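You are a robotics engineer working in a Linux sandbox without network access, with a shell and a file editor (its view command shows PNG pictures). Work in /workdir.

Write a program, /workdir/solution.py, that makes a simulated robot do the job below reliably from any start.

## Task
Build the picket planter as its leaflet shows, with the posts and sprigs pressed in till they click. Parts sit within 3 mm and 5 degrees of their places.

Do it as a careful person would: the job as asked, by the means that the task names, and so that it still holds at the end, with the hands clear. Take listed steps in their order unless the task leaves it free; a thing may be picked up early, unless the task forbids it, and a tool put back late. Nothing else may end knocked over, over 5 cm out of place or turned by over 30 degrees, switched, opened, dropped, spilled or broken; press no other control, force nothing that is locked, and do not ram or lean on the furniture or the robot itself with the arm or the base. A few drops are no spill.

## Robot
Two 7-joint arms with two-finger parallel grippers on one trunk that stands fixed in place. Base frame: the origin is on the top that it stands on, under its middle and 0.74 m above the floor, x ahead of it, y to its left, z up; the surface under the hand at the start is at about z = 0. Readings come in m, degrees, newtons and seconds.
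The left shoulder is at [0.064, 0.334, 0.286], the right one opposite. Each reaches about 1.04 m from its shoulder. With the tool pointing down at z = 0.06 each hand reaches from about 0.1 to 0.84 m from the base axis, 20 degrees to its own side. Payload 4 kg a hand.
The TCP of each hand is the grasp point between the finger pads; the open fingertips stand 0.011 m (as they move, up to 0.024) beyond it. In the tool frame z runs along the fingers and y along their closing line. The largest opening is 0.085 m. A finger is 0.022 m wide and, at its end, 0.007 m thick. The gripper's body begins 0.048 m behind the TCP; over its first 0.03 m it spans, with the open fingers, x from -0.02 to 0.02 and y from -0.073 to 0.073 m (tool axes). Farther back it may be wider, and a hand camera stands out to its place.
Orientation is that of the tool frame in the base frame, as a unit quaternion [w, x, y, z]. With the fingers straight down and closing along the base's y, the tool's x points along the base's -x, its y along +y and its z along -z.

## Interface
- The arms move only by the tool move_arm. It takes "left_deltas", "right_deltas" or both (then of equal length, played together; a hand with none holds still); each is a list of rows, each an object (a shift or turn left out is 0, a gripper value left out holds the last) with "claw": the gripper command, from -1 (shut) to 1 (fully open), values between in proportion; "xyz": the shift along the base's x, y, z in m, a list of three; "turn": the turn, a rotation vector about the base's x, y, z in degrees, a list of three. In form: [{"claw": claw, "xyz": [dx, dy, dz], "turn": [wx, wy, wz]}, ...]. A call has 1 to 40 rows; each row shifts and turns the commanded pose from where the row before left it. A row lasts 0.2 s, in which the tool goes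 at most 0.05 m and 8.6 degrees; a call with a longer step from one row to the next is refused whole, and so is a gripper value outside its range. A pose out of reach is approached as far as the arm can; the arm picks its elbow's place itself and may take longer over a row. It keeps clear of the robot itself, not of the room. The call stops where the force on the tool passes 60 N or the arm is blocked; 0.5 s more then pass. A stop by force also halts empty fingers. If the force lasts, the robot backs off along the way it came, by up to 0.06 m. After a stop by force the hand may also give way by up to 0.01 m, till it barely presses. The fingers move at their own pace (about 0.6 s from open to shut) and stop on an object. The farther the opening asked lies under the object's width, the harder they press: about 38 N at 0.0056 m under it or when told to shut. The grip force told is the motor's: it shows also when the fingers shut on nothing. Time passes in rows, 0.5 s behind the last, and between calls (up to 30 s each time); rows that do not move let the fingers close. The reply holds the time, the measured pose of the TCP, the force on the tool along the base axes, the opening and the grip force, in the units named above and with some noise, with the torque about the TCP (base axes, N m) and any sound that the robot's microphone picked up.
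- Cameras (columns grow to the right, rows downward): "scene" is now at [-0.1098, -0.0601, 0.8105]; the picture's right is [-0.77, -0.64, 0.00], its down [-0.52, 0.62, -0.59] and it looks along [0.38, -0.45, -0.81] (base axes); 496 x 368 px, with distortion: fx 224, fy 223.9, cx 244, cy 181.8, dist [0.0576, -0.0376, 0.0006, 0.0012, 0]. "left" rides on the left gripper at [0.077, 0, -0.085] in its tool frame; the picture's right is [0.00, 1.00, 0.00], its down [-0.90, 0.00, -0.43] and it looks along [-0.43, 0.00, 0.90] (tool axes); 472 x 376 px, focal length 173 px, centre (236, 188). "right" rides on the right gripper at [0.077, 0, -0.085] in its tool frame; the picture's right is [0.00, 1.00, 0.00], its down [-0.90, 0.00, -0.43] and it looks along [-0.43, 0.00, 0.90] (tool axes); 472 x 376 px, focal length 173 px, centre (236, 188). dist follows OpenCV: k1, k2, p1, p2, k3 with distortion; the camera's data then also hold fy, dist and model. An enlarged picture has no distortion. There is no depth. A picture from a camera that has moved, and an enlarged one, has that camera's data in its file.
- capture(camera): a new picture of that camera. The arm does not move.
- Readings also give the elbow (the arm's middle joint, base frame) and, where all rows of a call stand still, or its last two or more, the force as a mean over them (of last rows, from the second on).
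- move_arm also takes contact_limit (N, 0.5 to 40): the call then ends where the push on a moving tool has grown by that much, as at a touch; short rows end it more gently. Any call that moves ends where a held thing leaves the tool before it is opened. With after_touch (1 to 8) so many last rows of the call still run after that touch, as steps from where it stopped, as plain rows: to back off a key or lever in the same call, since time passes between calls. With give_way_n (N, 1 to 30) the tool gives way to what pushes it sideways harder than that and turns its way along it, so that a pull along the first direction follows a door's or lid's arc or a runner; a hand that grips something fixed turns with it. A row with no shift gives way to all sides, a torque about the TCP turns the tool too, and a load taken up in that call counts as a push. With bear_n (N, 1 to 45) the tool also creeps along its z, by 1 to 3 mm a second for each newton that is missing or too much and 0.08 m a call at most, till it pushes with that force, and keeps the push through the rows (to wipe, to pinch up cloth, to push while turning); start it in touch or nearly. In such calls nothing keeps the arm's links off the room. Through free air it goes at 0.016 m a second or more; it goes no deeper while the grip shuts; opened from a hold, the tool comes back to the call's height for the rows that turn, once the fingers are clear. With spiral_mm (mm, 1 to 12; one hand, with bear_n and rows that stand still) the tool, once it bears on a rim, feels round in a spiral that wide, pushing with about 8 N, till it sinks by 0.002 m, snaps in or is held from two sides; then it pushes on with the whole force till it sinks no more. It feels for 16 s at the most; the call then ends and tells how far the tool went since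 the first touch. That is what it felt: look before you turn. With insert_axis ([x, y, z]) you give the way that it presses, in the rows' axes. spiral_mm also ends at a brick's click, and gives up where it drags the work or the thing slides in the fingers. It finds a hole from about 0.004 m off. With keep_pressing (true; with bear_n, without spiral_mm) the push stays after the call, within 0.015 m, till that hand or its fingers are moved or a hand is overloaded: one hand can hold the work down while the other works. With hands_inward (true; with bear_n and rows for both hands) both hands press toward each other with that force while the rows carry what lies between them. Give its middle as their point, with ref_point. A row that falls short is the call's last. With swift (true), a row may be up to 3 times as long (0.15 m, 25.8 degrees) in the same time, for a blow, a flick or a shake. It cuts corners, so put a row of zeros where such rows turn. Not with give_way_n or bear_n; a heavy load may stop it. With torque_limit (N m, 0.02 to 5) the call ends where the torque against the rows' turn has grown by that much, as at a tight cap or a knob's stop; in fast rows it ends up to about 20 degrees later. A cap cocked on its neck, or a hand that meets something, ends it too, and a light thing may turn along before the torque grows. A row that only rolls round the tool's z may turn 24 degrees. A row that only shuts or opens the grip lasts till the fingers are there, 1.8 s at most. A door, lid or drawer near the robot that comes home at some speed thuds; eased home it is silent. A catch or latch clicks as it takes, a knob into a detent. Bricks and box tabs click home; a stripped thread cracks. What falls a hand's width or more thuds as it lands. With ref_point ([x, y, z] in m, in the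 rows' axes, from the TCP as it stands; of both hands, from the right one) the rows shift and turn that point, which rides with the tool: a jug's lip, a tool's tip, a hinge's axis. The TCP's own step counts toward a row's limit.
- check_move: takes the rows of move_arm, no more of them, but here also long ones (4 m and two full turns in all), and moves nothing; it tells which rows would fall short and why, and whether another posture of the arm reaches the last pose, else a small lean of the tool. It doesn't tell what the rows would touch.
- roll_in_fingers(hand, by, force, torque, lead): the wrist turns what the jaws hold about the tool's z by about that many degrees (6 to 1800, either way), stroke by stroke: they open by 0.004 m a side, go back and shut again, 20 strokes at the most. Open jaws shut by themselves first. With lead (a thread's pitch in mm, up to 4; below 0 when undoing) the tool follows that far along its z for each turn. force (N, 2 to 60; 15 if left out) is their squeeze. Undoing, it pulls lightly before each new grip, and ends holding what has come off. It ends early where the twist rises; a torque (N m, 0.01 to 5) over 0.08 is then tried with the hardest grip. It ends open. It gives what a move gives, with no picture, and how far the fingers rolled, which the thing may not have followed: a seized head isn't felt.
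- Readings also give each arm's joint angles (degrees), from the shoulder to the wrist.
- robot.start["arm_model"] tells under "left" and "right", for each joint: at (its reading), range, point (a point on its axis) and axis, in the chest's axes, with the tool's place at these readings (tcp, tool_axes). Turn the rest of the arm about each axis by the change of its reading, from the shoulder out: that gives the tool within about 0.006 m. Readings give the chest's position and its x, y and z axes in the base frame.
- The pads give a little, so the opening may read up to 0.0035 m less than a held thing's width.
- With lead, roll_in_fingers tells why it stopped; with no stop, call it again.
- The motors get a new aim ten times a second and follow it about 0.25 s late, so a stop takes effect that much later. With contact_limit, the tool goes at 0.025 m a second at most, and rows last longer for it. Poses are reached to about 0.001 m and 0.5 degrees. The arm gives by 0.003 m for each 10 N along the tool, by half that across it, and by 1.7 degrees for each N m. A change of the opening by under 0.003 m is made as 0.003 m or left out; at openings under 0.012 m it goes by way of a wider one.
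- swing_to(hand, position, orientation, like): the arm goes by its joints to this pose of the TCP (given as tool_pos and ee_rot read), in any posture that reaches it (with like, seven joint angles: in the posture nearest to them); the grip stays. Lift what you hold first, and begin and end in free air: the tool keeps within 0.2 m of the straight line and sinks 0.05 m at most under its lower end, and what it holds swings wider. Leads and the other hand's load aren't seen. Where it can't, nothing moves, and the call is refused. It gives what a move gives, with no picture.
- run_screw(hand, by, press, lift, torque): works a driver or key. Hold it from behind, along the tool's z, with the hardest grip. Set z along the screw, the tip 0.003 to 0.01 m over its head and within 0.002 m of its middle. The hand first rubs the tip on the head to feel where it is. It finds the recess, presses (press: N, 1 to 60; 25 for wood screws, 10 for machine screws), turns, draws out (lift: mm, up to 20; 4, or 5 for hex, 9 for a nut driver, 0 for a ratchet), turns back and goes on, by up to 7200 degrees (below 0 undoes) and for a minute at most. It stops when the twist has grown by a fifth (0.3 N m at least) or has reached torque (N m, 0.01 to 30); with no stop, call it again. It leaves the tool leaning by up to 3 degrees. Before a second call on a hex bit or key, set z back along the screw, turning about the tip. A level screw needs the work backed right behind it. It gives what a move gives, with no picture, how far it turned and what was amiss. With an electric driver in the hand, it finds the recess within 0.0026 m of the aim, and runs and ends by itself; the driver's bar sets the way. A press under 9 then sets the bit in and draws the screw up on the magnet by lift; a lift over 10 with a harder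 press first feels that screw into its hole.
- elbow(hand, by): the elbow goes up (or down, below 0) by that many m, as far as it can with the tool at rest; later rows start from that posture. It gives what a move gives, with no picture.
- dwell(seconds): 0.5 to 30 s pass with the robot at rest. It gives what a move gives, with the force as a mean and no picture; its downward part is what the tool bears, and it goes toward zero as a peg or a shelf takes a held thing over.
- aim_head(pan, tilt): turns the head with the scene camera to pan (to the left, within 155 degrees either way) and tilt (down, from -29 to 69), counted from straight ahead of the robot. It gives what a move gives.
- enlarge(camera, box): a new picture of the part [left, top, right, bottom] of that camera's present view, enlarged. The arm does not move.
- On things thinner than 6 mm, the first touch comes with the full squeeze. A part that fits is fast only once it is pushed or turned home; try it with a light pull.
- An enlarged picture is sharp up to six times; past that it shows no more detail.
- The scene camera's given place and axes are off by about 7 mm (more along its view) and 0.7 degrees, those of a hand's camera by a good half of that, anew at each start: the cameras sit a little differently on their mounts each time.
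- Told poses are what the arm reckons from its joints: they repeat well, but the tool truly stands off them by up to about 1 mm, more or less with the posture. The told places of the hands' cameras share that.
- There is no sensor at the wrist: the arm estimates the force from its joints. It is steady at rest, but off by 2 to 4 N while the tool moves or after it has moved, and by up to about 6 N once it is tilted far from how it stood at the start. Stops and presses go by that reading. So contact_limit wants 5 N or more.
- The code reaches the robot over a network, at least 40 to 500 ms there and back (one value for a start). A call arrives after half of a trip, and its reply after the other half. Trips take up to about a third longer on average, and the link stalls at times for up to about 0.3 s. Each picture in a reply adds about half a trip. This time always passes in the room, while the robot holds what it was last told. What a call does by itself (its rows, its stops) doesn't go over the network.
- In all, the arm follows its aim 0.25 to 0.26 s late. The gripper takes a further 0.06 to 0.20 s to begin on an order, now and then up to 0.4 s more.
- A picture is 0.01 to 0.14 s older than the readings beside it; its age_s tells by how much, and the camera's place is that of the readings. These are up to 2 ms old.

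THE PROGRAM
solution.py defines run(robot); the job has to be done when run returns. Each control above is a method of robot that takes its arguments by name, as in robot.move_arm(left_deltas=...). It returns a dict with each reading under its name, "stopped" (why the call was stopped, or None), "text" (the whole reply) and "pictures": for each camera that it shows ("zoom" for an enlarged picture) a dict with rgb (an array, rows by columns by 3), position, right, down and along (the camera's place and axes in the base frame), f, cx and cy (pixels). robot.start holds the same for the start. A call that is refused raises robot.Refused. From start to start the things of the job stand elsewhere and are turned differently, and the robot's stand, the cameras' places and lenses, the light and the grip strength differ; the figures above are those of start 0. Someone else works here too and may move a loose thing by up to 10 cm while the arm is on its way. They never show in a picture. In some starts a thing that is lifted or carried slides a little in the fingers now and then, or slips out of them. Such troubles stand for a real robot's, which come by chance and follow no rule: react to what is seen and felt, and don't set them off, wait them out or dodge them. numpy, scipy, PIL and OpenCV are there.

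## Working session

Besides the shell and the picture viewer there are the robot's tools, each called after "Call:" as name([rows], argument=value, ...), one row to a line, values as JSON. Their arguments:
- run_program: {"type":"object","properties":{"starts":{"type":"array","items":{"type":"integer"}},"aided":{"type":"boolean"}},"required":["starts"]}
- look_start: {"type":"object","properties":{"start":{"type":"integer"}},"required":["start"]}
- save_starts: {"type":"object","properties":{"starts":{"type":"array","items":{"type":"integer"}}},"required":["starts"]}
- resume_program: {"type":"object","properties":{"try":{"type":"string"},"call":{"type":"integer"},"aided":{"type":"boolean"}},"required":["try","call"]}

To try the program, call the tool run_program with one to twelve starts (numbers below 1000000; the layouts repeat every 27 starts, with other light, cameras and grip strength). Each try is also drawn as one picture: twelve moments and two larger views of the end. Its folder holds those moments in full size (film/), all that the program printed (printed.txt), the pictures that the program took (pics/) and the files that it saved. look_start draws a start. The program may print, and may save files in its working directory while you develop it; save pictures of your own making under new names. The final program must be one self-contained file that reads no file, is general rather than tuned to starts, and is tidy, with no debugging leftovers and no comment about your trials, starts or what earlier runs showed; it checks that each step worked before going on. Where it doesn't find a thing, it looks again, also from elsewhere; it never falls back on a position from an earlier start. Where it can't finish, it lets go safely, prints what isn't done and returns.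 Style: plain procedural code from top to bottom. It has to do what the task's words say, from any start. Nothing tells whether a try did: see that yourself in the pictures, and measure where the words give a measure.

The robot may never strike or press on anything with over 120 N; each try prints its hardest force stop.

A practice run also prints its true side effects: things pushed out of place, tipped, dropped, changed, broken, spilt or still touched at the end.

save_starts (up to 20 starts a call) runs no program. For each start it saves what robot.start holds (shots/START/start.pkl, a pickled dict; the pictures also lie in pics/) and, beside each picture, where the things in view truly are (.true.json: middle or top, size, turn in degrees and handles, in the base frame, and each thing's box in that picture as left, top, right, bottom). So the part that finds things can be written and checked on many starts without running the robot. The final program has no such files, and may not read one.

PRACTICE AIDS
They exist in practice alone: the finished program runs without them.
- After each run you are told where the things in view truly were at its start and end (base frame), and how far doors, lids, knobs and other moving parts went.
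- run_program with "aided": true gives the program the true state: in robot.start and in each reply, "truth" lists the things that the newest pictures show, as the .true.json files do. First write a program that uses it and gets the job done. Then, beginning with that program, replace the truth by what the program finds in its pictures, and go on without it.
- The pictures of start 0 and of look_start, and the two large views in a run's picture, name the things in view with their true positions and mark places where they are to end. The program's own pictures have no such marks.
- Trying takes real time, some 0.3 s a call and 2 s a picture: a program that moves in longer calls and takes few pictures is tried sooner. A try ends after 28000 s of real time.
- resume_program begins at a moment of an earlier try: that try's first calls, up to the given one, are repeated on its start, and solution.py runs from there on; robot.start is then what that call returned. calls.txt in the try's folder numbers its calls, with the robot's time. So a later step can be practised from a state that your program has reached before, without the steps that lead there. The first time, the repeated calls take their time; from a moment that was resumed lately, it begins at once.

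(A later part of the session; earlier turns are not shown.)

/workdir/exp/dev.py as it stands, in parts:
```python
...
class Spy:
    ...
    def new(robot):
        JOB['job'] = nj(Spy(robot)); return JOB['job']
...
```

```bash
cd /workdir && cat parts/30_move.py parts/20_clear.py
```

```text
# ---------------------------------------------------------------- moving

def command(job, control, **arguments):
    """Calls one of the robot's controls and keeps its readings."""
    reply = getattr(job["robot"], control)(**arguments)
    job["readings"].update({key: value for key, value in reply.items() if key.startswith(HANDS)})
    job["clicked"] |= "snap" in str(reply.get("heard"))
    if "left the tool" in str(reply.get("stopped")) and holding_hand(job):
        command(job, "dwell", seconds=1.5)
        raise Trouble("the part has left the fingers")
    return reply


def tool_pose(job, hand):
    w, x, y, z = job["readings"][hand + "_ee_rot"]
    return pose(job["readings"][hand + "_tool_pos"], Rotation.from_quat([x, y, z, w]).as_matrix())


def joint_angles(job, hand):
    return np.array(job["readings"][hand + "_joint angles"], float)


def opening(job, hand):
    return job["readings"][hand + "_opening"]


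def force(job, hand):
    return np.array(job["readings"][hand + "_contact_force"])


def carried_balls(job, hand):
    """The fingers and what they hold, roughly, in the tool frame."""
    balls = rough_finger_balls(opening(job, hand))
    held = job["held"][hand]
    return balls if held is None else np.vstack([balls, place_balls(held["grip"], MODELS[held["kind"]]["balls"])])


def other_arm(job, hand):
    other = OTHER[hand]
    return arm_solids(job["arms"][other], joint_angles(job, other), carried_balls(job, other))


def columns(job):
    return [solid for arm in job["arms"].values() for solid in column(arm)]


def crowds_other_arm(job, hand, tools, width, least=0.015):
    """Whether the hand, at these poses, is so near the other arm's shoulder that the robot won't swing that arm."""
    return gaps(place_balls(tools, hand_balls(width)), column(job["arms"][OTHER[hand]])).min(-1) < least


def variety(job, count):
    """Chance costs that grow with each trouble, so that a step that failed is tried in another way."""
    return job["rng"].uniform(0, min(0.35 * job["troubles"], 1.2), count)


def swing_once(job, hand, joints):
    target = forward(job["arms"][hand], joints[None])[0][0]
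    x, y, z, w = Rotation.from_matrix(target[:3, :3]).as_quat().tolist()
    reply = command(job, "swing_to", hand=hand, position=target[:3, 3].tolist(), orientation=[w, x, y, z],
                    like=joints.tolist())
    job["aim"][hand] = tool_pose(job, hand) if reply["stopped"] else target
    if reply["stopped"]:
        raise Trouble(f"the {hand} arm was stopped on its way: {reply['stopped']}")


def is_plain_swing(arm, start, end):
    """Whether the robot takes this joint move as it is: the tool keeps near its line, and nothing sinks much."""
    tools, points, _ = forward(arm, np.linspace(start, end, 11))
    places, heights = tools[:, :3, 3], points[:, [3, 5], 2]
    first, last = places[0, 2], places[-1, 2]
    stray = np.linalg.norm(places - np.linspace(places[0], places[-1], 11), axis=1).max()
    sink = np.minimum(heights[0] - max(first - last, 0), last + 0.15) - heights
    return stray < 0.12 and places[:, 2].min() > min(first, last) - 0.03 and sink.max() < 0.04


def swing_straight(job, hand, goal):
    """A straight joint move, in as many pieces as the robot needs; tells whether the arm kept to it."""
    arm, line = job["arms"][hand], np.linspace(joint_angles(job, hand), goal, 25)[1:]
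    longest = len(line)
    while len(line):
        start = joint_angles(job, hand)
        count = next((k for k in range(min(longest, len(line)), 1, -1) if is_plain_swing(arm, start, line[k - 1])), 1)
        try:
            swing_once(job, hand, line[count - 1])
        except job["robot"].Refused:
            if count == 1 or np.abs(line[count - 1] - start).max() < 10:
                return False
            longest = count // 2
            continue
        if np.abs(joint_angles(job, hand) - line[count - 1]).max() > 20:
            return False
        line = line[count:]
    return True


def swing(job, hand, goals):
    """Takes the arm, on a clear way, to the first of these postures that it can get to."""
    crowding = [side for side in HANDS if crowds_other_arm(job, side, tool_pose(job, side), opening(job, side))]
    if crowding == [OTHER[hand]]:
        park(job, OTHER[hand])
    arm, solids = job["arms"][hand], obstacles(job) + other_arm(job, hand)
    wall_room = arm["points"][3, 1] - ELBOW_RADIUS - (job["edge"] - WALL_GAP)
    for detour, margin in ((0, 0.025), (0, 0.015), (15, 0.02), (30, 0.015), (45, 0.01)):
        for goal in goals:
            start, balls = joint_angles(job, hand), carried_balls(job, hand)
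            stops = [start, goal]
            if detour:
                stops.insert(1, roomy_posture(arm, (start + goal) / 2, detour, balls, solids, job["rng"]))
            ways = [find_way(arm, a, b, balls, solids, job["rng"], min(margin, wall_room - 0.005))
                    for a, b in zip(stops, stops[1:])]
            if None not in ways and all(swing_straight(job, hand, corner) for corner in itertools.chain(*ways)):
                return
    raise Trouble(f"the {hand} arm found no clear way")


def ranked_postures(job, hand, poses, solids=None):
    """Postures for going through the poses, the best and nearest first."""
    if solids is None:
        solids = obstacles(job) + other_arm(job, hand)
    joints, merit = rate_postures(job["arms"][hand], poses, solids)
    order = np.argsort(np.abs(joints - joint_angles(job, hand)).sum(1) / 1500 - merit)
    return joints[order], merit[order]


def go_to(job, hand, poses, solids=None):
    """Swings to the first pose, in a posture that suits the poses after it."""
    joints, _ = ranked_postures(job, hand, poses, solids)
    swing(job, hand, joints[:5])


def glide(job, hand, target, step=0.03, **options):
    """Moves the tool straight to a pose. job["aim"] follows the pose that the arm is told to hold."""
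    start = job["aim"][hand]
    shift, spin = target[:3, 3] - start[:3, 3], rotation_between(start[:3, :3], target[:3, :3])
    count = min(40, len(tool_line(start, target, step, 6)))
    row = {"xyz": (shift / count).tolist(), "turn": (spin / count).tolist()}
    reply = command(job, "move_arm", **{hand + "_deltas": [row] * count}, **options)
    tool = tool_pose(job, hand)
    if reply["stopped"]:
        share = np.clip((tool[:3, 3] - start[:3, 3]) @ shift / max(shift @ shift, 1e-9), 0, 1)
        target = pose(start[:3, 3] + share * shift, turn(spin, share) @ start[:3, :3])
    short_by = np.linalg.norm(tool[:3, 3] - target[:3, 3]) - 0.0004 * np.linalg.norm(force(job, hand))
    job["aim"][hand] = tool if short_by > 0.004 else target
    return reply


def travel(job, hand, target, step=0.03, **options):
    """Glides through free air, and checks that the tool got there."""
    reply = glide(job, hand, target, step, **options)
    if reply["stopped"] or job["aim"][hand] is not target:
        raise Trouble(f"the {hand} hand did not get through: {reply['stopped'] or 'out of reach'}")


def creep(job, hand, target):
    """A short move, reckoned from where the tool is measured to be; it makes up for the joints' friction."""
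    job["aim"][hand] = tool_pose(job, hand)
    travel(job, hand, target)


def claw_for(width):
    return float(np.clip(2 * width / FULL_OPENING - 1, -1, 1))


def set_fingers(job, hand, width):
    return command(job, "move_arm", **{hand + "_deltas": [{"claw": claw_for(width)}]})


# ---------------------------------------------------------------- keeping clear
# A solid is (frame, half sizes, radius): a box with rounded edges. The robot is a set of balls (x, y, z, radius).

ELBOW_RADIUS = 0.085
LINK_BALLS = [(1, 3, share, 0.06) for share in (0.22, 0.38, 0.54, 0.7, 0.85)] + [(3, 5, 0, ELBOW_RADIUS)] \
    + [(3, 5, share, 0.054) for share in (0.2, 0.4, 0.6, 0.8)] + [(3, 5, 1, 0.062)]
UPPER_ARM = 5
WRIST_BALLS = np.array([[0, 0, -0.255, 0.052], [0, 0, -0.21, 0.044], [0, 0, -0.17, 0.043], [0, 0, -0.135, 0.043],
                        [0, 0, -0.1, 0.043], [0.055, 0.025, -0.153, 0.028], [0.055, -0.025, -0.153, 0.028],
                        [0.077, 0, -0.098, 0.024], [-0.04, 0, -0.103, 0.032]])
JOINT_LEVERS = np.array([0.7, 0.8, 0.45, 0.6, 0.3, 0.4, 0.1])
FULL_OPENING = 0.085


def box(frame, half, radius=0.0):
    return frame, np.array(half, float), radius


def slab(low, high):
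    return box(pose(np.add(low, high) / 2), np.subtract(high, low) / 2)


def rod(start, end, radius):
    span = np.subtract(end, start)
    return box(pose(np.add(start, end) / 2, axes_along(span + 1e-9, X)), (0, 0, np.linalg.norm(span) / 2), radius)


def placed_solids(frame, solids):
    return [(frame @ own, half, radius) for own, half, radius in solids]


def gaps(balls, solids, horizon=0.05):
    """Distance from each ball to the nearest solid, up to the horizon; below zero where they overlap."""
    flat = balls.reshape(-1, 4)
    nearest = np.full(len(flat), horizon)
    if len(solids) and len(flat):
        frames, halves, radii = (np.array(values) for values in zip(*solids))
        reach = np.linalg.norm(halves, axis=1) + radii + horizon
        i, k = np.nonzero(cdist(flat[:, :3], frames[:, :3, 3]) < reach + flat[:, 3:])
        beyond = np.abs(np.einsum("ni,nij->nj", flat[i, :3] - frames[k, :3, 3], frames[k, :3, :3])) - halves[k]
        outside = np.maximum(beyond, 0)
        inside = np.minimum(np.maximum(np.maximum(beyond[:, 0], beyond[:, 1]), beyond[:, 2]), 0)
        np.minimum.at(nearest, i, np.sqrt(np.einsum("ni,ni->n", outside, outside)) + inside - radii[k] - flat[i, 3])
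    return nearest.reshape(balls.shape[:-1])


def ball_row(start, end, radius, count):
    return np.column_stack([np.linspace(start, end, count), np.full(count, radius)])


def fingertip(opening):
    """How far the fingertips stand beyond the TCP."""
    return 0.0245 - 0.0135 * (opening / FULL_OPENING) ** 2.3


def finger_balls(opening):
    """The fingers and their linkage, in the tool frame."""
    half, tip = opening / 2, fingertip(opening)
    balls = [(x, half + 0.0035, tip - 0.0035, 0.0036) for x in (-0.0076, 0, 0.0076)]
    balls += [(x, half + 0.0065, tip - z, 0.0068) for x in (-0.0046, 0.0046) for z in (0.012, 0.02, 0.028, 0.036)]
    pivot, palm = np.array([half + 0.008, tip - 0.043]), np.array([0.013, -0.075])
    balls += [(x, *(pivot + share * (palm - pivot)), 0.008) for x in (-0.011, 0, 0.011) for share in (0, 0.2, 0.4)]
    joint, knuckle = np.array([half + 0.026, tip - 0.051]), np.array([0.056 + 0.2 * half, -0.066 - 0.5 * half])
    balls += [(x, *(joint + share * (knuckle - joint)), 0.009) for x in (-0.006, 0.006) for share in (0, 0.33, 0.67, 1)]
    balls += [(0, 0.015, -0.068, 0.023)]
    return np.vstack([balls, np.multiply(balls, [1, -1, 1, 1])])


def hand_balls(width):
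    return np.vstack([WRIST_BALLS, finger_balls(width)])


def rough_finger_balls(opening):
    half = opening / 2
    return np.array([(0, side * y, z, r) for side in (-1, 1) for y, z, r in
                     ((half + 0.004, 0.006, 0.02), (half + 0.016, -0.025, 0.026), (0.042, -0.065, 0.032))])


def place_balls(frames, balls):
    """Balls given in a frame, for one frame or a stack of them."""
    places = balls[:, :3] @ np.swapaxes(frames[..., :3, :3], -1, -2) + frames[..., None, :3, 3]
    return np.concatenate([places, np.broadcast_to(balls[:, 3:], places.shape[:-1] + (1,))], -1)


def arm_balls(arm, joints, tool_balls):
    tool, points, _ = forward(arm, joints)
    links = np.stack([np.column_stack([points[:, a] + share * (points[:, b] - points[:, a]), np.full(len(tool), r)])
                      for a, b, share, r in LINK_BALLS], 1)
    return np.concatenate([links, place_balls(tool, np.vstack([WRIST_BALLS, tool_balls]))], 1)


def column(arm):
    x, y, z = arm["points"][0, 0], arm["points"][0, 1], arm["points"][1, 2]
    return [rod((x, y, 0), (x, y, z - 0.07), 0.05), rod((x, y, z - 0.03), (x, y, z), 0.068)]


def arm_gaps(arm, joints, tool_balls, solids):
    """For each posture, the arm's least distance to the solids and to itself."""
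    balls = arm_balls(arm, joints, tool_balls)
    upper, hand = balls[:, :UPPER_ARM - 1], balls[:, len(LINK_BALLS):]
    apart = np.linalg.norm(upper[:, :, None, :3] - hand[:, None, :, :3], axis=-1)
    own = apart - upper[:, :, None, 3] - hand[:, None, :, 3]
    return np.min([gaps(balls, solids).min(1), gaps(balls[:, UPPER_ARM:], column(arm)).min(1), own.min((1, 2))], 0)


def arm_solids(arm, joints, tool_balls):
    """An arm at rest, as an obstacle."""
    balls = arm_balls(arm, np.array([joints]), tool_balls)[0]
    links = [rod(balls[0, :3], balls[UPPER_ARM, :3], 0.06),
             rod(balls[UPPER_ARM, :3], balls[len(LINK_BALLS) - 1, :3], 0.054)]
    rest = np.vstack([balls[UPPER_ARM], balls[len(LINK_BALLS) - 1:]])
    return column(arm) + links + [box(pose(b[:3]), (0, 0, 0), b[3]) for b in rest]


def joint_line(start, end, spacing=0.025):
    count = int(np.radians(np.abs(end - start)) @ JOINT_LEVERS / spacing) + 2
    return np.linspace(start, end, count)


def find_way(arm, start, goal, tool_balls, solids, rng, wanted):
    """Postures that lead from start to goal in clear, straight joint moves; None if no way is found."""
    ends = np.array([start, goal])
    end_gaps = np.minimum(arm_gaps(arm, ends, tool_balls, solids) - 0.003, wanted)
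    lowest_elbow = min(0.5, elbow_heights(arm, ends).min() - 0.03)

    def passable(joints):
        away = np.radians(np.abs(joints[:, None] - ends)) @ JOINT_LEVERS
        least = np.minimum(end_gaps + 0.06 * away, wanted).min(1)
        return (arm_gaps(arm, joints, tool_balls, solids) >= least) & (elbow_heights(arm, joints) > lowest_elbow)

    def free(a, b):
        line = joint_line(a, b)
        return passable(line[2::5]).all() and passable(line).all() if len(line) > 12 else passable(line).all()

    def reach_out(tree, target):
        nodes = np.array([node for node, _ in tree])
        near = int(np.argmin(np.abs(nodes - target) @ JOINT_LEVERS))
        line = joint_line(nodes[near], target)[:70]
        blocked = np.flatnonzero(~passable(line))
        last = len(line) - 1 if len(blocked) == 0 else blocked[0] - 2
        if last < 1:
            return False
        tree.append((line[last], near))
        return np.allclose(line[last], target)

    def branch(tree):
        way, index = [], len(tree) - 1
        while index is not None:
            way.append(tree[index][0])
            index = tree[index][1]
        return way

    if free(start, goal):
        return [goal]
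    trees = [[(start, None)], [(goal, None)]]
    for count in range(700):
        grown, other = trees[count % 2], trees[1 - count % 2]
        spread = 12 + 0.15 * count
        target = start + rng.uniform(0, 1, 7) * (goal - start) + rng.normal(0, spread, 7)
        size = len(grown)
        reach_out(grown, np.clip(target, arm["low"] + 8, arm["high"] - 8))
        if len(grown) == size:
            continue
        while True:
            size = len(other)
            if reach_out(other, grown[-1][0]):
                return shorten(branch(trees[0])[::-1] + branch(trees[1])[1:], free, rng)[1:]
            if len(other) == size:
                break
    return None


def shorten(way, free, rng):
    for _ in range(12):
        if len(way) > 2:
            k = int(rng.integers(1, len(way) - 1))
            middle = (way[k - 1] + way[k + 1]) / 2
            if free(way[k - 1], way[k + 1]):
                del way[k]
            elif free(way[k - 1], (way[k] + middle) / 2) and free((way[k] + middle) / 2, way[k + 1]):
                way[k] = (way[k] + middle) / 2
    return way


def roomy_posture(arm, near, spread, tool_balls, solids, rng):
    """A posture with much room round it, about `spread` degrees from the given one."""
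    joints = np.clip(near + rng.normal(0, spread, (40, 7)), arm["low"] + 12, arm["high"] - 12)
    return joints[(arm_gaps(arm, joints, tool_balls, solids) + 0.05 * elbow_heights(arm, joints)).argmax()]


def tool_line(start, end, spacing=0.02, degrees=5):
    """Tool poses on the straight way from start to end, without the start."""
    shift, spin = end[:3, 3] - start[:3, 3], rotation_between(start[:3, :3], end[:3, :3])
    count = max(1, int(np.ceil(np.linalg.norm(shift) / spacing)), int(np.ceil(np.linalg.norm(spin) / degrees)))
    return [pose(start[:3, 3] + shift * k / count, turn(spin, k / count) @ start[:3, :3]) for k in range(1, count + 1)]


def rate_postures(arm, poses, solids, tool_balls=np.empty((0, 4))):
    """Postures at the first pose from which the tool can go straight through the others, best first.

    Gives the postures and their merits: 1 where there is ample room to joint limits and obstacles all the way."""
    joints = postures(arm, poses[0])
    first, merit = joints, np.ones(len(joints))
    for target in [poses[0]] + [p for a, b in zip(poses, poses[1:]) for p in tool_line(a, b, 0.045, 12)]:
        if len(joints) == 0:
            break
        before = joints
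        joints, reached = settle(arm, joints, target, 3)
        bent = np.minimum((joints[:, 3] - 10) / 15, (arm["high"][3] - joints[:, 3] - 1) / 6)
        limits = np.minimum(joints - arm["low"], arm["high"] - joints)[:, [0, 1, 2, 4, 5, 6]].min(1)
        merit = np.min([merit, bent, (limits - 3) / 12, arm_gaps(arm, joints, tool_balls, solids) / 0.03], 0)
        keep = reached & (merit > 0) & (np.abs(joints - before).max(1) < 30)
        first, joints, merit = first[keep], joints[keep], merit[keep]
    merit = merit - 0.6 * (0.71 - elbow_heights(arm, first))
    order = np.argsort(-merit)
    return first[order], merit[order]
```

```bash
cd /workdir && cat parts/40_cam.py parts/42_colour.py parts/46_shapes.py
```

```text
# ---------------------------------------------------------------- cameras
# A view is a picture with its camera: "frame" (x right, y down, z along; in the base frame), f, cx, cy and rgb.

PICTURE = np.array([472, 376])
HAND_F = 172.7
CAMERA_MOUNT = pose((0.077, 0, -0.085), turn(Y, -25.5) @ np.column_stack([Y, -X, Z]))


def camera_frame(job, hand, tool):
    return tool @ CAMERA_MOUNT @ job["mount_error"][hand]


def make_view(job, camera, picture):
    rot = Rotation.from_matrix(np.column_stack([picture["right"], picture["down"], picture["along"]])).as_matrix()
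    told = pose(picture["position"], rot)
    rgb, f, cx, cy = picture["rgb"], picture["f"], picture["cx"], picture["cy"]
    if "dist" in picture:
        lens, plain = (np.array([[f, 0, cx], [0, fy, cy], [0, 0, 1]]) for fy in (picture["fy"], f))
        rgb = cv2.undistort(rgb, lens, np.array(picture["dist"]), None, plain)
    view = {"camera": camera, "told": told, "frame": told @ job["mount_error"][camera],
            "rgb": rgb, "f": f, "cx": cx, "cy": cy}
    view["free_range"] = free_range(view, robot_balls(job))
    return view


def robot_balls(job):
    """The whole robot, for what it hides."""
    balls = [ball_row((0, 0, 0.06), (-0.14, 0, 0.78), 0.026, 30),
             ball_row((-0.06, 0, 0.035), (0.065, 0, 0.035), 0.04, 6)]
    for hand, arm in job["arms"].items():
        foot = arm["points"][0] * [1, 1, 0]
        balls += [ball_row(foot, foot + arm["points"][1, 2] * Z, 0.05, 12),
                  arm_balls(arm, joint_angles(job, hand)[None], finger_balls(opening(job, hand)) + [0, 0, 0, 0.001])[0]]
    return np.vstack(balls)


def free_range(view, balls):
    """For every fourth pixel, how far the camera sees before one of the balls is in the way."""
    height, width = view["rgb"].shape[:2]
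    rays = sight(view, np.dstack(np.meshgrid(np.arange(0, width, 4), np.arange(0, height, 4))) + 1.5)
    centres = balls[:, :3] - view["frame"][:3, 3]
    along = rays @ centres.T
    chord = balls[:, 3] ** 2 - (centres ** 2).sum(1) + along ** 2
    entry = along - np.sqrt(np.maximum(chord, 0))
    return np.where((chord > 0) & (entry > 0.012), entry, 9).min(-1).astype(np.float32)


def project(view, points):
    local = (np.asarray(points) - view["frame"][:3, 3]) @ view["frame"][:3, :3]
    return view["f"] * local[..., :2] / np.maximum(local[..., 2:], 1e-3) + [view["cx"], view["cy"]]


def sight(view, pixels):
    """Unit directions from the camera through the pixels."""
    flat = (np.asarray(pixels, float) - [view["cx"], view["cy"]]) / view["f"]
    return unit(np.concatenate([flat, np.ones(flat.shape[:-1] + (1,))], -1) @ view["frame"][:3, :3].T)


def in_picture(view, pixels, border=3):
    rows, columns = np.divide(view["rgb"].shape[:2], 2)
    return (abs(pixels[..., 0] - columns) < columns - border - 1) & (abs(pixels[..., 1] - rows) < rows - border - 1)


def lookup(view, points):
    """The rows and columns of the points in a view, and which of them are in the picture and not behind the robot."""
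    pixels = project(view, points)
    inside = in_picture(view, pixels, 1)
    columns, rows = np.moveaxis(np.where(inside[..., None], pixels + 0.5, 0).astype(int), -1, 0)
    away = points - view["frame"][:3, 3]
    in_front = np.einsum("...i,...i", away, away) < view["free_range"][rows // 4, columns // 4] ** 2
    return rows, columns, inside & in_front


def enlarged(job, camera, low, high):
    bounds = [int(v) for v in (*np.floor(low), *np.ceil(high))]
    return make_view(job, camera, command(job, "enlarge", camera=camera, box=bounds)["pictures"]["zoom"])


def close_up(job, hand, points, border=0.012):
    """An enlarged picture from a hand's camera that holds these points."""
    wide = {"frame": camera_frame(job, hand, tool_pose(job, hand)),
            "f": HAND_F, "cx": PICTURE[0] / 2, "cy": PICTURE[1] / 2}
    pixels = np.clip(project(wide, points), 0, PICTURE)
    pad = HAND_F * border / np.linalg.norm(np.mean(points, 0) - wide["frame"][:3, 3])
    size = PICTURE * np.clip(((np.ptp(pixels, axis=0) + 2 * pad) / PICTURE).max(), 1 / 6, 0.99)
    low = np.clip((pixels.min(0) + pixels.max(0) - size) / 2, 0, PICTURE - size)
    return enlarged(job, hand, low, low + size)


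def sample(image, pixels, outside=0):
    """Values of an image at (sub)pixel places."""
    flat = np.clip(np.asarray(pixels, np.float32).reshape(-1, 2), -9, 9999)
    grid = np.zeros((len(flat) // 1000 + 1, 1000, 2), np.float32)
    grid.reshape(-1, 2)[:len(flat)] = flat
    values = cv2.remap(image, grid, None, cv2.INTER_LINEAR, borderValue=(outside,) * 4)
    return values.reshape(-1, *image.shape[2:])[:len(flat)].reshape(*np.shape(pixels)[:-1], *image.shape[2:])


def tints(rgb, blur=0.8):
    """Red over green, green over blue (both as logarithms) and brightness."""
    red, green, blue = np.moveaxis(np.log(cv2.GaussianBlur(rgb.astype(np.float32), (0, 0), blur) + 6), -1, 0)
    return red - green, green - blue, (red + green + blue) / 3


def aiming_tool(job, hand, eye, target, top, row=-16):
    """The tool pose that puts the hand's camera at eye, with the target that many degrees from the picture's middle."""
    camera = pose(eye, axes_along(target - eye, top) @ np.column_stack([Y, -X, Z]) @ turn(X, row))
    return camera @ inverse(camera_frame(job, hand, np.eye(4)))


def in_plain_sight(eye, points, solids):
    """Whether no solid lies between the eye and each of the points."""
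    points = np.atleast_2d(points)
    path = eye + np.linspace(0.12, 0.93, 22)[:, None, None] * (points - eye)
    return gaps(np.concatenate([path, np.zeros(path.shape[:-1] + (1,))], -1), solids, 0.001).min(0) > 0


def outlooks(job, hand, points, distance, unlike=(), slant=0, toward=(), avoid=(), screens=()):
    """Postures from which the hand's camera sees the points, best first.

    The view is wanted at about `slant` degrees from the vertical, or else from one of the directions `toward`,
    well apart from the views in `unlike`, past the solids in `screens`, and with the arm clear of those in `avoid`."""
    arm, target = job["arms"][hand], np.mean(points, 0)
    blinds = other_arm(job, hand) + column(arm) + POLE + list(screens)
    solids = obstacles(job) + other_arm(job, hand) + list(avoid)
    own_balls = np.vstack([WRIST_BALLS, carried_balls(job, hand)])
    choices = []
    slanted = [(tilt, a + tilt) for tilt in (13, 26, 39, 52, 65) for a in range(0, 360, 45 if tilt < 20 else 30)]
    for tilt, around in [(0, 0)] + slanted:
        way = turn(Z, around) @ turn(Y, tilt) @ Z
        if any(angle_between(way, view["frame"][:3, 3] - target) < 22 for view in unlike):
            continue
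        amiss = min((angle_between(way, wish) for wish in toward), default=abs(tilt - slant))
        if amiss > 50:
            continue
        for stretch in (1, 1.25, 1.6):
            eye = target + stretch * distance * way
            hidden = 1 - in_plain_sight(eye, points, blinds).mean()
            for top in range(0, 360, 45):
                choices.append((amiss / 45 + 0.8 * (stretch - 1) + 4 * hidden, eye, turn(Z, top) @ X))
    tools = np.array([aiming_tool(job, hand, eye, target, top) for _, eye, top in choices])
    costs = np.array([cost for cost, _, _ in choices]) + 2 * variety(job, len(choices))
    costs += turn_angles(tool_pose(job, hand), tools) / 600
    for view in unlike:
        if view["camera"] == hand:
            costs += 0.5 * np.maximum(0, tools[:, :3, 1] @ view["frame"][:3, 0]) ** 2
    clear = gaps(place_balls(tools, own_balls), solids + column(arm)).min(1) > 0.02
    found = []
    for k in np.flatnonzero(clear)[np.argsort(costs[clear])]:
        if len(found) >= 4 and costs[k] - 0.9 > sorted(cost for cost, _ in found)[0] or len(found) >= 25:
            break
        joints, merit = ranked_postures(job, hand, [tools[k]], solids)
        for q, worth in zip(joints[:2], merit):
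            links = arm_solids(arm, q, np.empty((0, 4)))[2:4]
            hidden = 1 - in_plain_sight(choices[k][1], points, links).mean()
            found.append((costs[k] - worth + 4 * hidden + np.abs(q - joint_angles(job, hand)).sum() / 1500, q))
    return [q for _, q in sorted(found, key=lambda choice: choice[0])[:5]]


def look_at(job, hand, points, distance, **wishes):
    """Brings a hand's camera to where it sees the points, and takes an enlarged picture of them."""
    swing(job, hand, outlooks(job, hand, points, distance, **wishes))
    return close_up(job, hand, points)


def patch(centre, radius, height=0.0):
    """Points that outline a round patch, for aiming a camera."""
    ring = [np.add(centre, radius * turn(Z, a) @ X) for a in range(0, 360, 45)]
    return np.array(ring + [np.add(centre, height * Z), np.subtract(centre, height * Z)])


# ---------------------------------------------------------------- finding things by colour
# Samples are rows of x, y, z (in a thing's own frame), colour and weight.

LEAF, FRUIT, WHITE, STEM, FOAM, WOOD, NO_STEM, NO_WHITE, HOLLOW = range(9)
WOOD_TINT = (0.23, 0.34)


def ramp(values, start, end):
    return np.clip((values - start) / (end - start), 0, 1)


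def colour_masks(view):
    """For each colour, how much each pixel is like it. The table's wood tells the camera's colour cast."""
    if "colours" not in view:
        red, green, bright = tints(view["rgb"], 0.7)
        wood = is_wood(view["rgb"])
        if wood.mean() > 0.1:
            red = red - np.clip(np.median(red[wood]) - WOOD_TINT[0], -0.1, 0.1)
            green = green - np.clip(np.median(green[wood]) - WOOD_TINT[1], -0.1, 0.1)
        stem = ramp(red, 0.13, 0.06) * ramp(red, -0.16, -0.1) * ramp(green, 0.1, 0.19)
        white = ramp(np.abs(red + 0.01), 0.12, 0.08) * ramp(np.abs(green), 0.22, 0.14) * ramp(bright, 3.7, 4.1)
        view["colours"] = np.float32([
            ramp(green - red, 0.6, 0.9) * ramp(red, -0.12, -0.22),
            ramp(red, 0.36, 0.48) * ramp(red + green, 0.9, 1.2),
            white,
            stem,
            ramp(red, -0.08, -0.13) * ramp(green, 0.03, 0.1) * ramp(green - red, 0.9, 0.65),
            ramp(red, 0.06, 0.13) * ramp(red, 0.48, 0.38) * ramp(green, 0.06, 0.16),
            1 - stem,
            1 - white,
            ramp(cv2.GaussianBlur(bright, (0, 0), 7) - bright, 0.3, 0.7)])
    return view["colours"]


def colour_votes(views, points, colours):
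    """How well the points show their colours, as a mean over the views that see them; 0.3 where none does."""
    total, count = 0.09, 0.3
    for view in views:
        rows, columns, seen = lookup(view, points)
        total, count = total + seen * colour_masks(view)[colours, rows, columns], count + seen
    return total / count


def samples_of(colour, weight, points):
    return np.column_stack([points, np.full(len(points), colour), np.full(len(points), weight / len(points))])


def colour_scores(views, frames, samples):
    points = samples[:, :3] @ np.swapaxes(frames[..., :3, :3], -1, -2) + frames[..., None, :3, 3]
    return colour_votes(views, points, samples[:, 3].astype(int)) @ samples[:, 4] / samples[:, 4].sum()


def varied(basis, frame, steps):
    """The frame, moved by rows of shifts (m) and turns (rad) in the basis's axes."""
    moves = np.tile(np.eye(4), (len(steps), 1, 1))
    moves[:, :3, 3], moves[:, :3, :3] = steps[:, :3], Rotation.from_rotvec(steps[:, 3:]).as_matrix()
    return basis @ moves @ inverse(basis) @ frame


def in_steps(spread):
    """Three shifts (mm) and three turns (degrees) as metres and radians."""
    return np.maximum(np.multiply(spread, [1e-3] * 3 + [np.pi / 180] * 3), 1e-6)


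def climb(score, frame, spread, pivot=(0, 0, 0), tries=250):
    """The frame with the best score near the given one, by ever finer random trials, and that score."""
    rng = np.random.default_rng(2)
    for shrink in (1, 0.7, 0.45, 0.3, 0.2, 0.12):
        steps = np.vstack([np.zeros(6), rng.uniform(-1, 1, (tries, 6)) * in_steps(spread) * shrink])
        frames = varied(frame @ pose(pivot), frame, steps)
        scores = score(frames)
        frame = frames[scores.argmax()]
    return frame, scores.max()


def peaks(grid, values, least, apart, count):
    """The places of the highest values on a grid, at some distance from each other."""
    places, values = grid[values > least], values[values > least]
    found = []
    while len(values) and len(found) < count:
        found.append(places[values.argmax()])
        far = np.linalg.norm(places - found[-1], axis=1) > apart
        places, values = places[far], values[far]
    return found


# ---------------------------------------------------------------- the kit
# Each part's frame has its origin at the foot and z along its length; the base's x runs through two ring holes.

PLATE_TOP, FOAM_TOP, CORNER, RING = 0.0185, 0.052, 0.072, 0.054
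HOLES = [np.zeros(3)] + [RING * turn(Z, a) @ X for a in range(0, 360, 60)]
POST_PEG, SPRIG_PEG = 0.014, 0.021
SPRIG_LEAVES = {"tall": 0.107, "blossom": 0.079, "short": 0.069}
HEAD = 0.076
SPRIG_GIVE = 0.0014


def square(half, z, x=0.0, y=0.0):
    return np.array([(x + a * half, y + b * half, z) for a, b in ((-1, -1), (1, -1), (1, 1), (-1, 1))])


def outline(corners):
    return np.vstack([line_points(a, b) for a, b in zip(corners, np.roll(corners, 1, 0))])


def base_shape():
    marks = [circle_points(hole + FOAM_TOP * Z, 0.00465) for hole in HOLES]
    marks += [outline(square(0.005, PLATE_TOP, x, y)) for x, y, _ in square(CORNER, 0)]
    foam = np.vstack([square(0.0619, 0.0202), square(0.0619, FOAM_TOP - 0.0007), square(0.0612, FOAM_TOP)])
    return faceted_shape([corners_of((-0.084, -0.084, 0.0012), (0.084, 0.084, PLATE_TOP)), foam], marks)


def post_shape():
    rib = np.vstack([corners_of((0.0031, 0.0031, POST_PEG), (0.009, 0.009, 0.0932)),
                     square(0.00177, 0.0972, 0.00723, 0.00723)])
    core = np.vstack([square(0.00455, POST_PEG), square(0.00455, 0.0971), [[0, 0, 0.1042]]])
    peg = np.vstack([square(0.0035, 0), square(0.005, 0.0015), square(0.005, POST_PEG)])
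    return faceted_shape([core, peg] + [rib @ turn(Z, a) for a in range(0, 360, 90)])


def panel_shape():
    pieces = [corners_of((-length, -thickness, low), (length, thickness, high))
              for low, high in ((0.003, 0.0204), (0.051, 0.0685))
              for length, thickness in ((0.062, 0.004), (0.0665, 0.0023))]
    for x in (-0.04, 0, 0.04):
        pieces.append(np.vstack([corners_of((x - 0.0125, -0.0023, 0), (x + 0.0125, 0.0023, 0.0865)),
                                 [[x, -0.0023, 0.098], [x, 0.0023, 0.098]]]))
    return faceted_shape(pieces)


def drum(rows, sides=10):
    return np.vstack([circle_points(z * Z, radius, sides)[:, :3] for radius, z in rows])


def profile_through(corners):
    return [line_points((*a, 0), (*b, 0), 0.0006)[:, :2] for a, b in zip(corners, corners[1:]) if a[1] != b[1]]


def dome(radius, height, middle, lowest):
    angles = np.radians(np.arange(lowest, 90, 3))
    return np.column_stack([radius * np.cos(angles), middle + height * np.sin(angles)])


def bell_rim(height):
    angles = np.radians(np.arange(0, 360, 3))
    radii = 0.01456 + 0.00275 * np.cos(5 * angles)
    points = np.column_stack([radii * np.cos(angles), radii * np.sin(angles), np.full(len(angles), height)])
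    return np.hstack([points, unit(np.roll(points, -1, 0) - np.roll(points, 1, 0))])


def sprig_shape(kind):
    leaves, head = SPRIG_LEAVES[kind], SPRIG_LEAVES[kind] + HEAD
    stem = [(0.0011, 0), (0.0026, 0.003), (0.0026, SPRIG_PEG), (0.0068, SPRIG_PEG), (0.0068, 0.0255), (0.0032, 0.0305),
            (0.0028, leaves)]
    edges = [circle_points(z * Z, radius, 36) for radius, z in (stem[0], stem[3])]
    solid = [stem[:3], stem[3:6], stem[5:], [(0.003, leaves), (0.017, leaves + 0.022), (0.021, leaves + 0.055)]]
    if kind == "blossom":
        cup = [(0.0046, head - 0.0125), (0.0082, head - 0.009), (0.0104, head - 0.004)]
        crown = [np.vstack(profile_through(cup)), dome(0.0089, 0.0061, head + 0.0031, -9)]
        edges.append(bell_rim(head + 0.0102))
        solid += [cup + [(0.0105, head + 0.002)], [(0.013, head + 0.001), (0.013, head + 0.002)]]
    else:
        crown = [dome(0.0158, 0.014, head, -78)]
        solid.append(crown[0][::4])
    return {"pieces": [planes_of(drum(np.multiply(rows, [0.92, 1]))) for rows in solid], "edges": np.vstack(edges),
            "turned": profile_through(stem) + crown}


def along_z(heights, radius=0.0):
    """Points on the z axis at these heights, or four around it at each."""
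    return np.array([turn(Z, a) @ [radius, 0, z] for z in heights for a in range(0, 360 if radius else 1, 90)])


def sprig_model(kind):
    leaves, head = SPRIG_LEAVES[kind], SPRIG_LEAVES[kind] + HEAD
    samples = [samples_of(STEM, 1.2, along_z(np.linspace(0.004, leaves - 0.005, 12))),
               samples_of(STEM, 0.3, along_z([0.024], 0.0035)), samples_of(NO_STEM, 0.15, along_z([-0.007, -0.012])),
               samples_of(LEAF, 0.6, along_z(leaves + np.array([0.01, 0.02, 0.03]))),
               samples_of(LEAF, 0.6, along_z(leaves + np.array([0.028, 0.043]), 0.011)),
               samples_of(WHITE if kind == "blossom" else FRUIT, 1.2,
                          np.vstack([along_z([head + 0.002], 0.009), along_z([head + 0.008])]))]
    balls = [ball_row(0.004 * Z, leaves * Z, 0.0045, 11), ball_row(0.024 * Z, 0.024 * Z, 0.007, 1)] \
        + [ball_row((leaves + z) * Z, (leaves + z) * Z, r, 1)
           for z, r in ((0.014, 0.012), (0.031, 0.02), (0.047, 0.024), (HEAD, 0.016))]
    balls = np.vstack(balls)
    solids = [rod(0.002 * Z, leaves * Z, 0.003)] + [box(pose(b[:3]), (0, 0, 0), b[3]) for b in balls[-5:]]
    return {"shape": sprig_shape(kind), "samples": np.vstack(samples), "balls": balls, "solids": solids,
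            "turns": range(0, 360, 15), "middle": (leaves + 0.035) * Z,
            "top": head + (0.01 if kind == "blossom" else 0.014)}


def post_model():
    beside = [(x, 0, z) for x in (-0.018, 0.018) for z in (0.02, 0.05, 0.08)]
    beside += [(0, 0, -0.008), (0, 0, 0.11), (-0.011, 0, 0.004), (0.011, 0, 0.004)]
    return {"shape": post_shape(), "samples": samples_of(WHITE, 1, along_z(np.linspace(0.03, 0.095, 5), 0.004)),
            "balls": np.vstack([ball_row(0.024 * Z, 0.092 * Z, 0.0115, 7), ball_row(0.005 * Z, 0.01 * Z, 0.005, 2)]),
            "solids": [slab((-0.009, -0.009, POST_PEG), (0.009, 0.009, 0.1)), rod(0.005 * Z, 0.1 * Z, 0.004)],
            "turns": range(0, 360, 90), "middle": 0.055 * Z, "top": 0.1042,
            "lying": np.vstack([samples_of(WHITE, 1, along_z(np.linspace(0.006, 0.094, 12))),
                                samples_of(NO_WHITE, 0.7, beside)])}


def panel_model():
    spots = [(x, 0, z) for x in (-0.04, 0, 0.04) for z in (0.035, 0.06, 0.08, 0.092)]
    spots += [(x, 0, 0.06) for x in (-0.06, -0.02, 0.02, 0.06)]
    beside = [(x, 0, z) for x in (-0.061, -0.02, 0.02, 0.061) for z in (0.036, 0.078, 0.092)]
    beside += [(x, 0, -0.007) for x in (-0.04, 0, 0.04)]
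    balls = [ball_row((-0.06, 0, z), (0.06, 0, z), 0.007, 7) for z in (0.007, 0.033, 0.061)]
    balls += [ball_row((-0.042, 0, 0.088), (0.042, 0, 0.088), 0.009, 5)]
    return {"shape": panel_shape(), "samples": samples_of(WHITE, 1, spots), "balls": np.vstack(balls),
            "solids": [slab((-0.0665, -0.004, 0), (0.0665, 0.004, 0.0685)),
                       slab((-0.0525, -0.0023, 0), (0.0525, 0.0023, 0.095))],
            "turns": (0, 180), "middle": 0.05 * Z, "top": 0.098,
            "lying": np.vstack([samples_of(WHITE, 1, spots + [(x, 0, 0.012) for x in np.linspace(-0.06, 0.06, 7)]),
                                samples_of(NO_WHITE, 0.7, beside)])}


def base_model():
    foam = np.vstack([square(half, FOAM_TOP) @ turn(Z, a) for half, a in ((0.018, 0), (0.056, 0), (0.022, 45))])
    rim = np.vstack([outline(square(0.079, PLATE_TOP))[::26, :3]])
    return {"shape": base_shape(), "samples": np.vstack([samples_of(FOAM, 1, foam), samples_of(WHITE, 1, rim)]),
            "solids": [slab((-0.084, -0.084, 0), (0.084, 0.084, PLATE_TOP)),
                       slab((-0.062, -0.062, 0), (0.062, 0.062, FOAM_TOP))]}


def rack_model():
    blocks = [((-0.125, -0.082, 0), (0.125, 0.082, 0.004)), ((-0.125, -0.082, 0), (-0.085, 0.082, 0.02))]
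    rails = [((x - 0.014, -0.06, 0), (x + 0.014, 0.06, 0.018)) for x in (-0.05, 0, 0.05, 0.1)]
    board = [(x, y, 0.004) for x in (-0.078, -0.025, 0.025, 0.075, 0.12) for y in (-0.076, 0.076)]
    return {"shape": faceted_shape([corners_of(*block) for block in blocks]),
            "samples": samples_of(WOOD, 3, board + [(x, 0, 0.004) for x in (-0.025, 0.025, 0.075)]),
            "solids": [slab(*block) for block in blocks + rails]}


def holder_model():
    holes = np.array([(0.035 * k, 0.035 - 0.07 * (k % 2), 0.028) for k in range(-3, 4)])
    low, high = (-0.125, -0.06, 0), (0.125, 0.06, 0.028)
    return {"shape": faceted_shape([corners_of(low, high)], [circle_points(hole, 0.0042) for hole in holes]),
            "solids": [slab(low, high)],
            "samples": np.vstack([samples_of(HOLLOW, 1, holes), samples_of(WOOD, 0.4, holes * [1, -1, 1])])}


def leaflet_model():
    face = [(z * 0.36, y, z) for z in (0.004, 0.012) for y in np.linspace(-0.2, 0.2, 9)]
    sides = [(z * 0.36, y, z) for z in (0.01, 0.03, 0.05) for y in (-0.205, 0.205)]
    table = [(x, y, 0) for x in (-0.004, -0.015) for y in np.linspace(-0.2, 0.2, 9)]
    table += [(0.01, y, 0) for y in (-0.23, -0.216, 0.216, 0.23)]
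    return {"samples": np.vstack([samples_of(WHITE, 1, face + sides), samples_of(WOOD, 1, table)]),
            "solids": [box(turned(Y, 19) @ pose((0.05, 0, 0.155)), (0.052, 0.215, 0.16)),
                       slab((0.1, -0.215, 0), (0.3, 0.215, 0.29))]}


SLOTS = [("post", pose((-0.105, y, 0.006))) for y in (-0.063, -0.021, 0.021, 0.063)] \
    + [("panel", pose((x, 0, 0.004), turn(Z, 90))) for x in (-0.05, 0, 0.05, 0.1)]
PLACES = [("post", pose(corner)) for corner in square(CORNER, PLATE_TOP - POST_PEG)] \
    + [("panel", turned(Z, a) @ pose((0, CORNER, PLATE_TOP))) for a in range(0, 360, 90)] \
    + [(kind, pose(HOLES[k] + (FOAM_TOP - SPRIG_PEG) * Z))
       for kind, holes in (("tall", [0]), ("blossom", [1, 4]), ("short", [2, 3, 5, 6])) for k in holes]
MODELS = {"base": base_model(), "rack": rack_model(), "holder": holder_model(), "leaflet": leaflet_model(),
          "post": post_model(), "panel": panel_model(), **{kind: sprig_model(kind) for kind in SPRIG_LEAVES}}
```

```bash
cd /workdir && ls shots/0 shots/0/pics && python3 - <<'E'
from PIL import Image
import glob
ims=[Image.open(f'shots/{s}/pics/000_scene.png').convert('RGB') for s in range(12)]
W,H=ims[0].size
M=Image.new('RGB',(W*4,H*3))
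for k,im in enumerate(ims): M.paste(im.resize((W,H)),((k%4)*W,(k//4)*H))
M.save('tmp/scenes.png')
E
cat ovl.py fake.py
```

```text
shots/0:
pics
start.pkl

shots/0/pics:
000_left.json
000_left.png
000_left.true.json
000_right.json
000_right.png
000_right.true.json
000_scene.json
000_scene.png
000_scene.true.json
from lib import *
import pickle
from sheet import sheet
np.set_printoptions(precision=3,suppress=True,linewidth=200)
def L(p): return pickle.load(open(p,'rb'))
def draw(v,items=(),scale=1):
    im=(255*(v['rgb'][:,:,::-1]/255.)**0.8).astype('u1').copy()
    im=cv2.resize(im,None,fx=scale,fy=scale,interpolation=cv2.INTER_CUBIC)
    for shape,F,col in items:
        e=visible_edges(shape,F,v,spacing=3)
        for p in project(v,carry(F,e[:,:3])): cv2.circle(im,tuple(int(x) for x in (p+.5)*scale),0 if scale<1.5 else 1,col,-1)
    return im
def tool_of(job,v): return v['told']@inverse(CAMERA_MOUNT)
from lib import *
import lib,pickle
class Fake:
    class Refused(Exception): pass
    def __init__(s,job,refuse=(),n=0,say=True): s.job=job; s.n=n; s.refuse=refuse; s.say=say
    def out(s,hand,q):
        T=forward(s.job['arms'][hand],q[None])[0][0]; x,y,z,w=Rotation.from_matrix(T[:3,:3]).as_quat()
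        return {hand+'_tool_pos':T[:3,3],hand+'_ee_rot':[w,x,y,z],hand+'_joint angles':q,'stopped':None}
    def swing_to(s,hand,position,orientation,like):
        s.n+=1; job=s.job; q=np.array(like); arm=job['arms'][hand]; line=np.linspace(joint_angles(job,hand),q,20)
        if s.say: print(s.n,hand,q.round(0),'elbow',forward(arm,q[None])[1][0,3].round(3),'min gap %.3f'%arm_gaps(arm,line,carried_balls(job,hand),obstacles(job)+other_arm(job,hand)).min(), 'REFUSED'*(s.n in s.refuse))
        if s.n in s.refuse: raise s.Refused()
        return s.out(hand,q)
    def enlarge(s,**k): raise SystemExit
def load(path,**k):
    job=pickle.load(open(path,'rb')); job.setdefault('troubles',0); job['robot']=Fake(job,n=int(path.split('_')[-1][:-4]),**k)
    for h in job['held'].values():
        if h: h.setdefault('troubles', 0)
        if h: h['grasp'] = min(GRASPS[h['kind']], key=lambda g: np.abs(g['tool'] - h['grasp']['tool']).sum() + abs(g['open'] - h['grasp']['open']))
    return job
```

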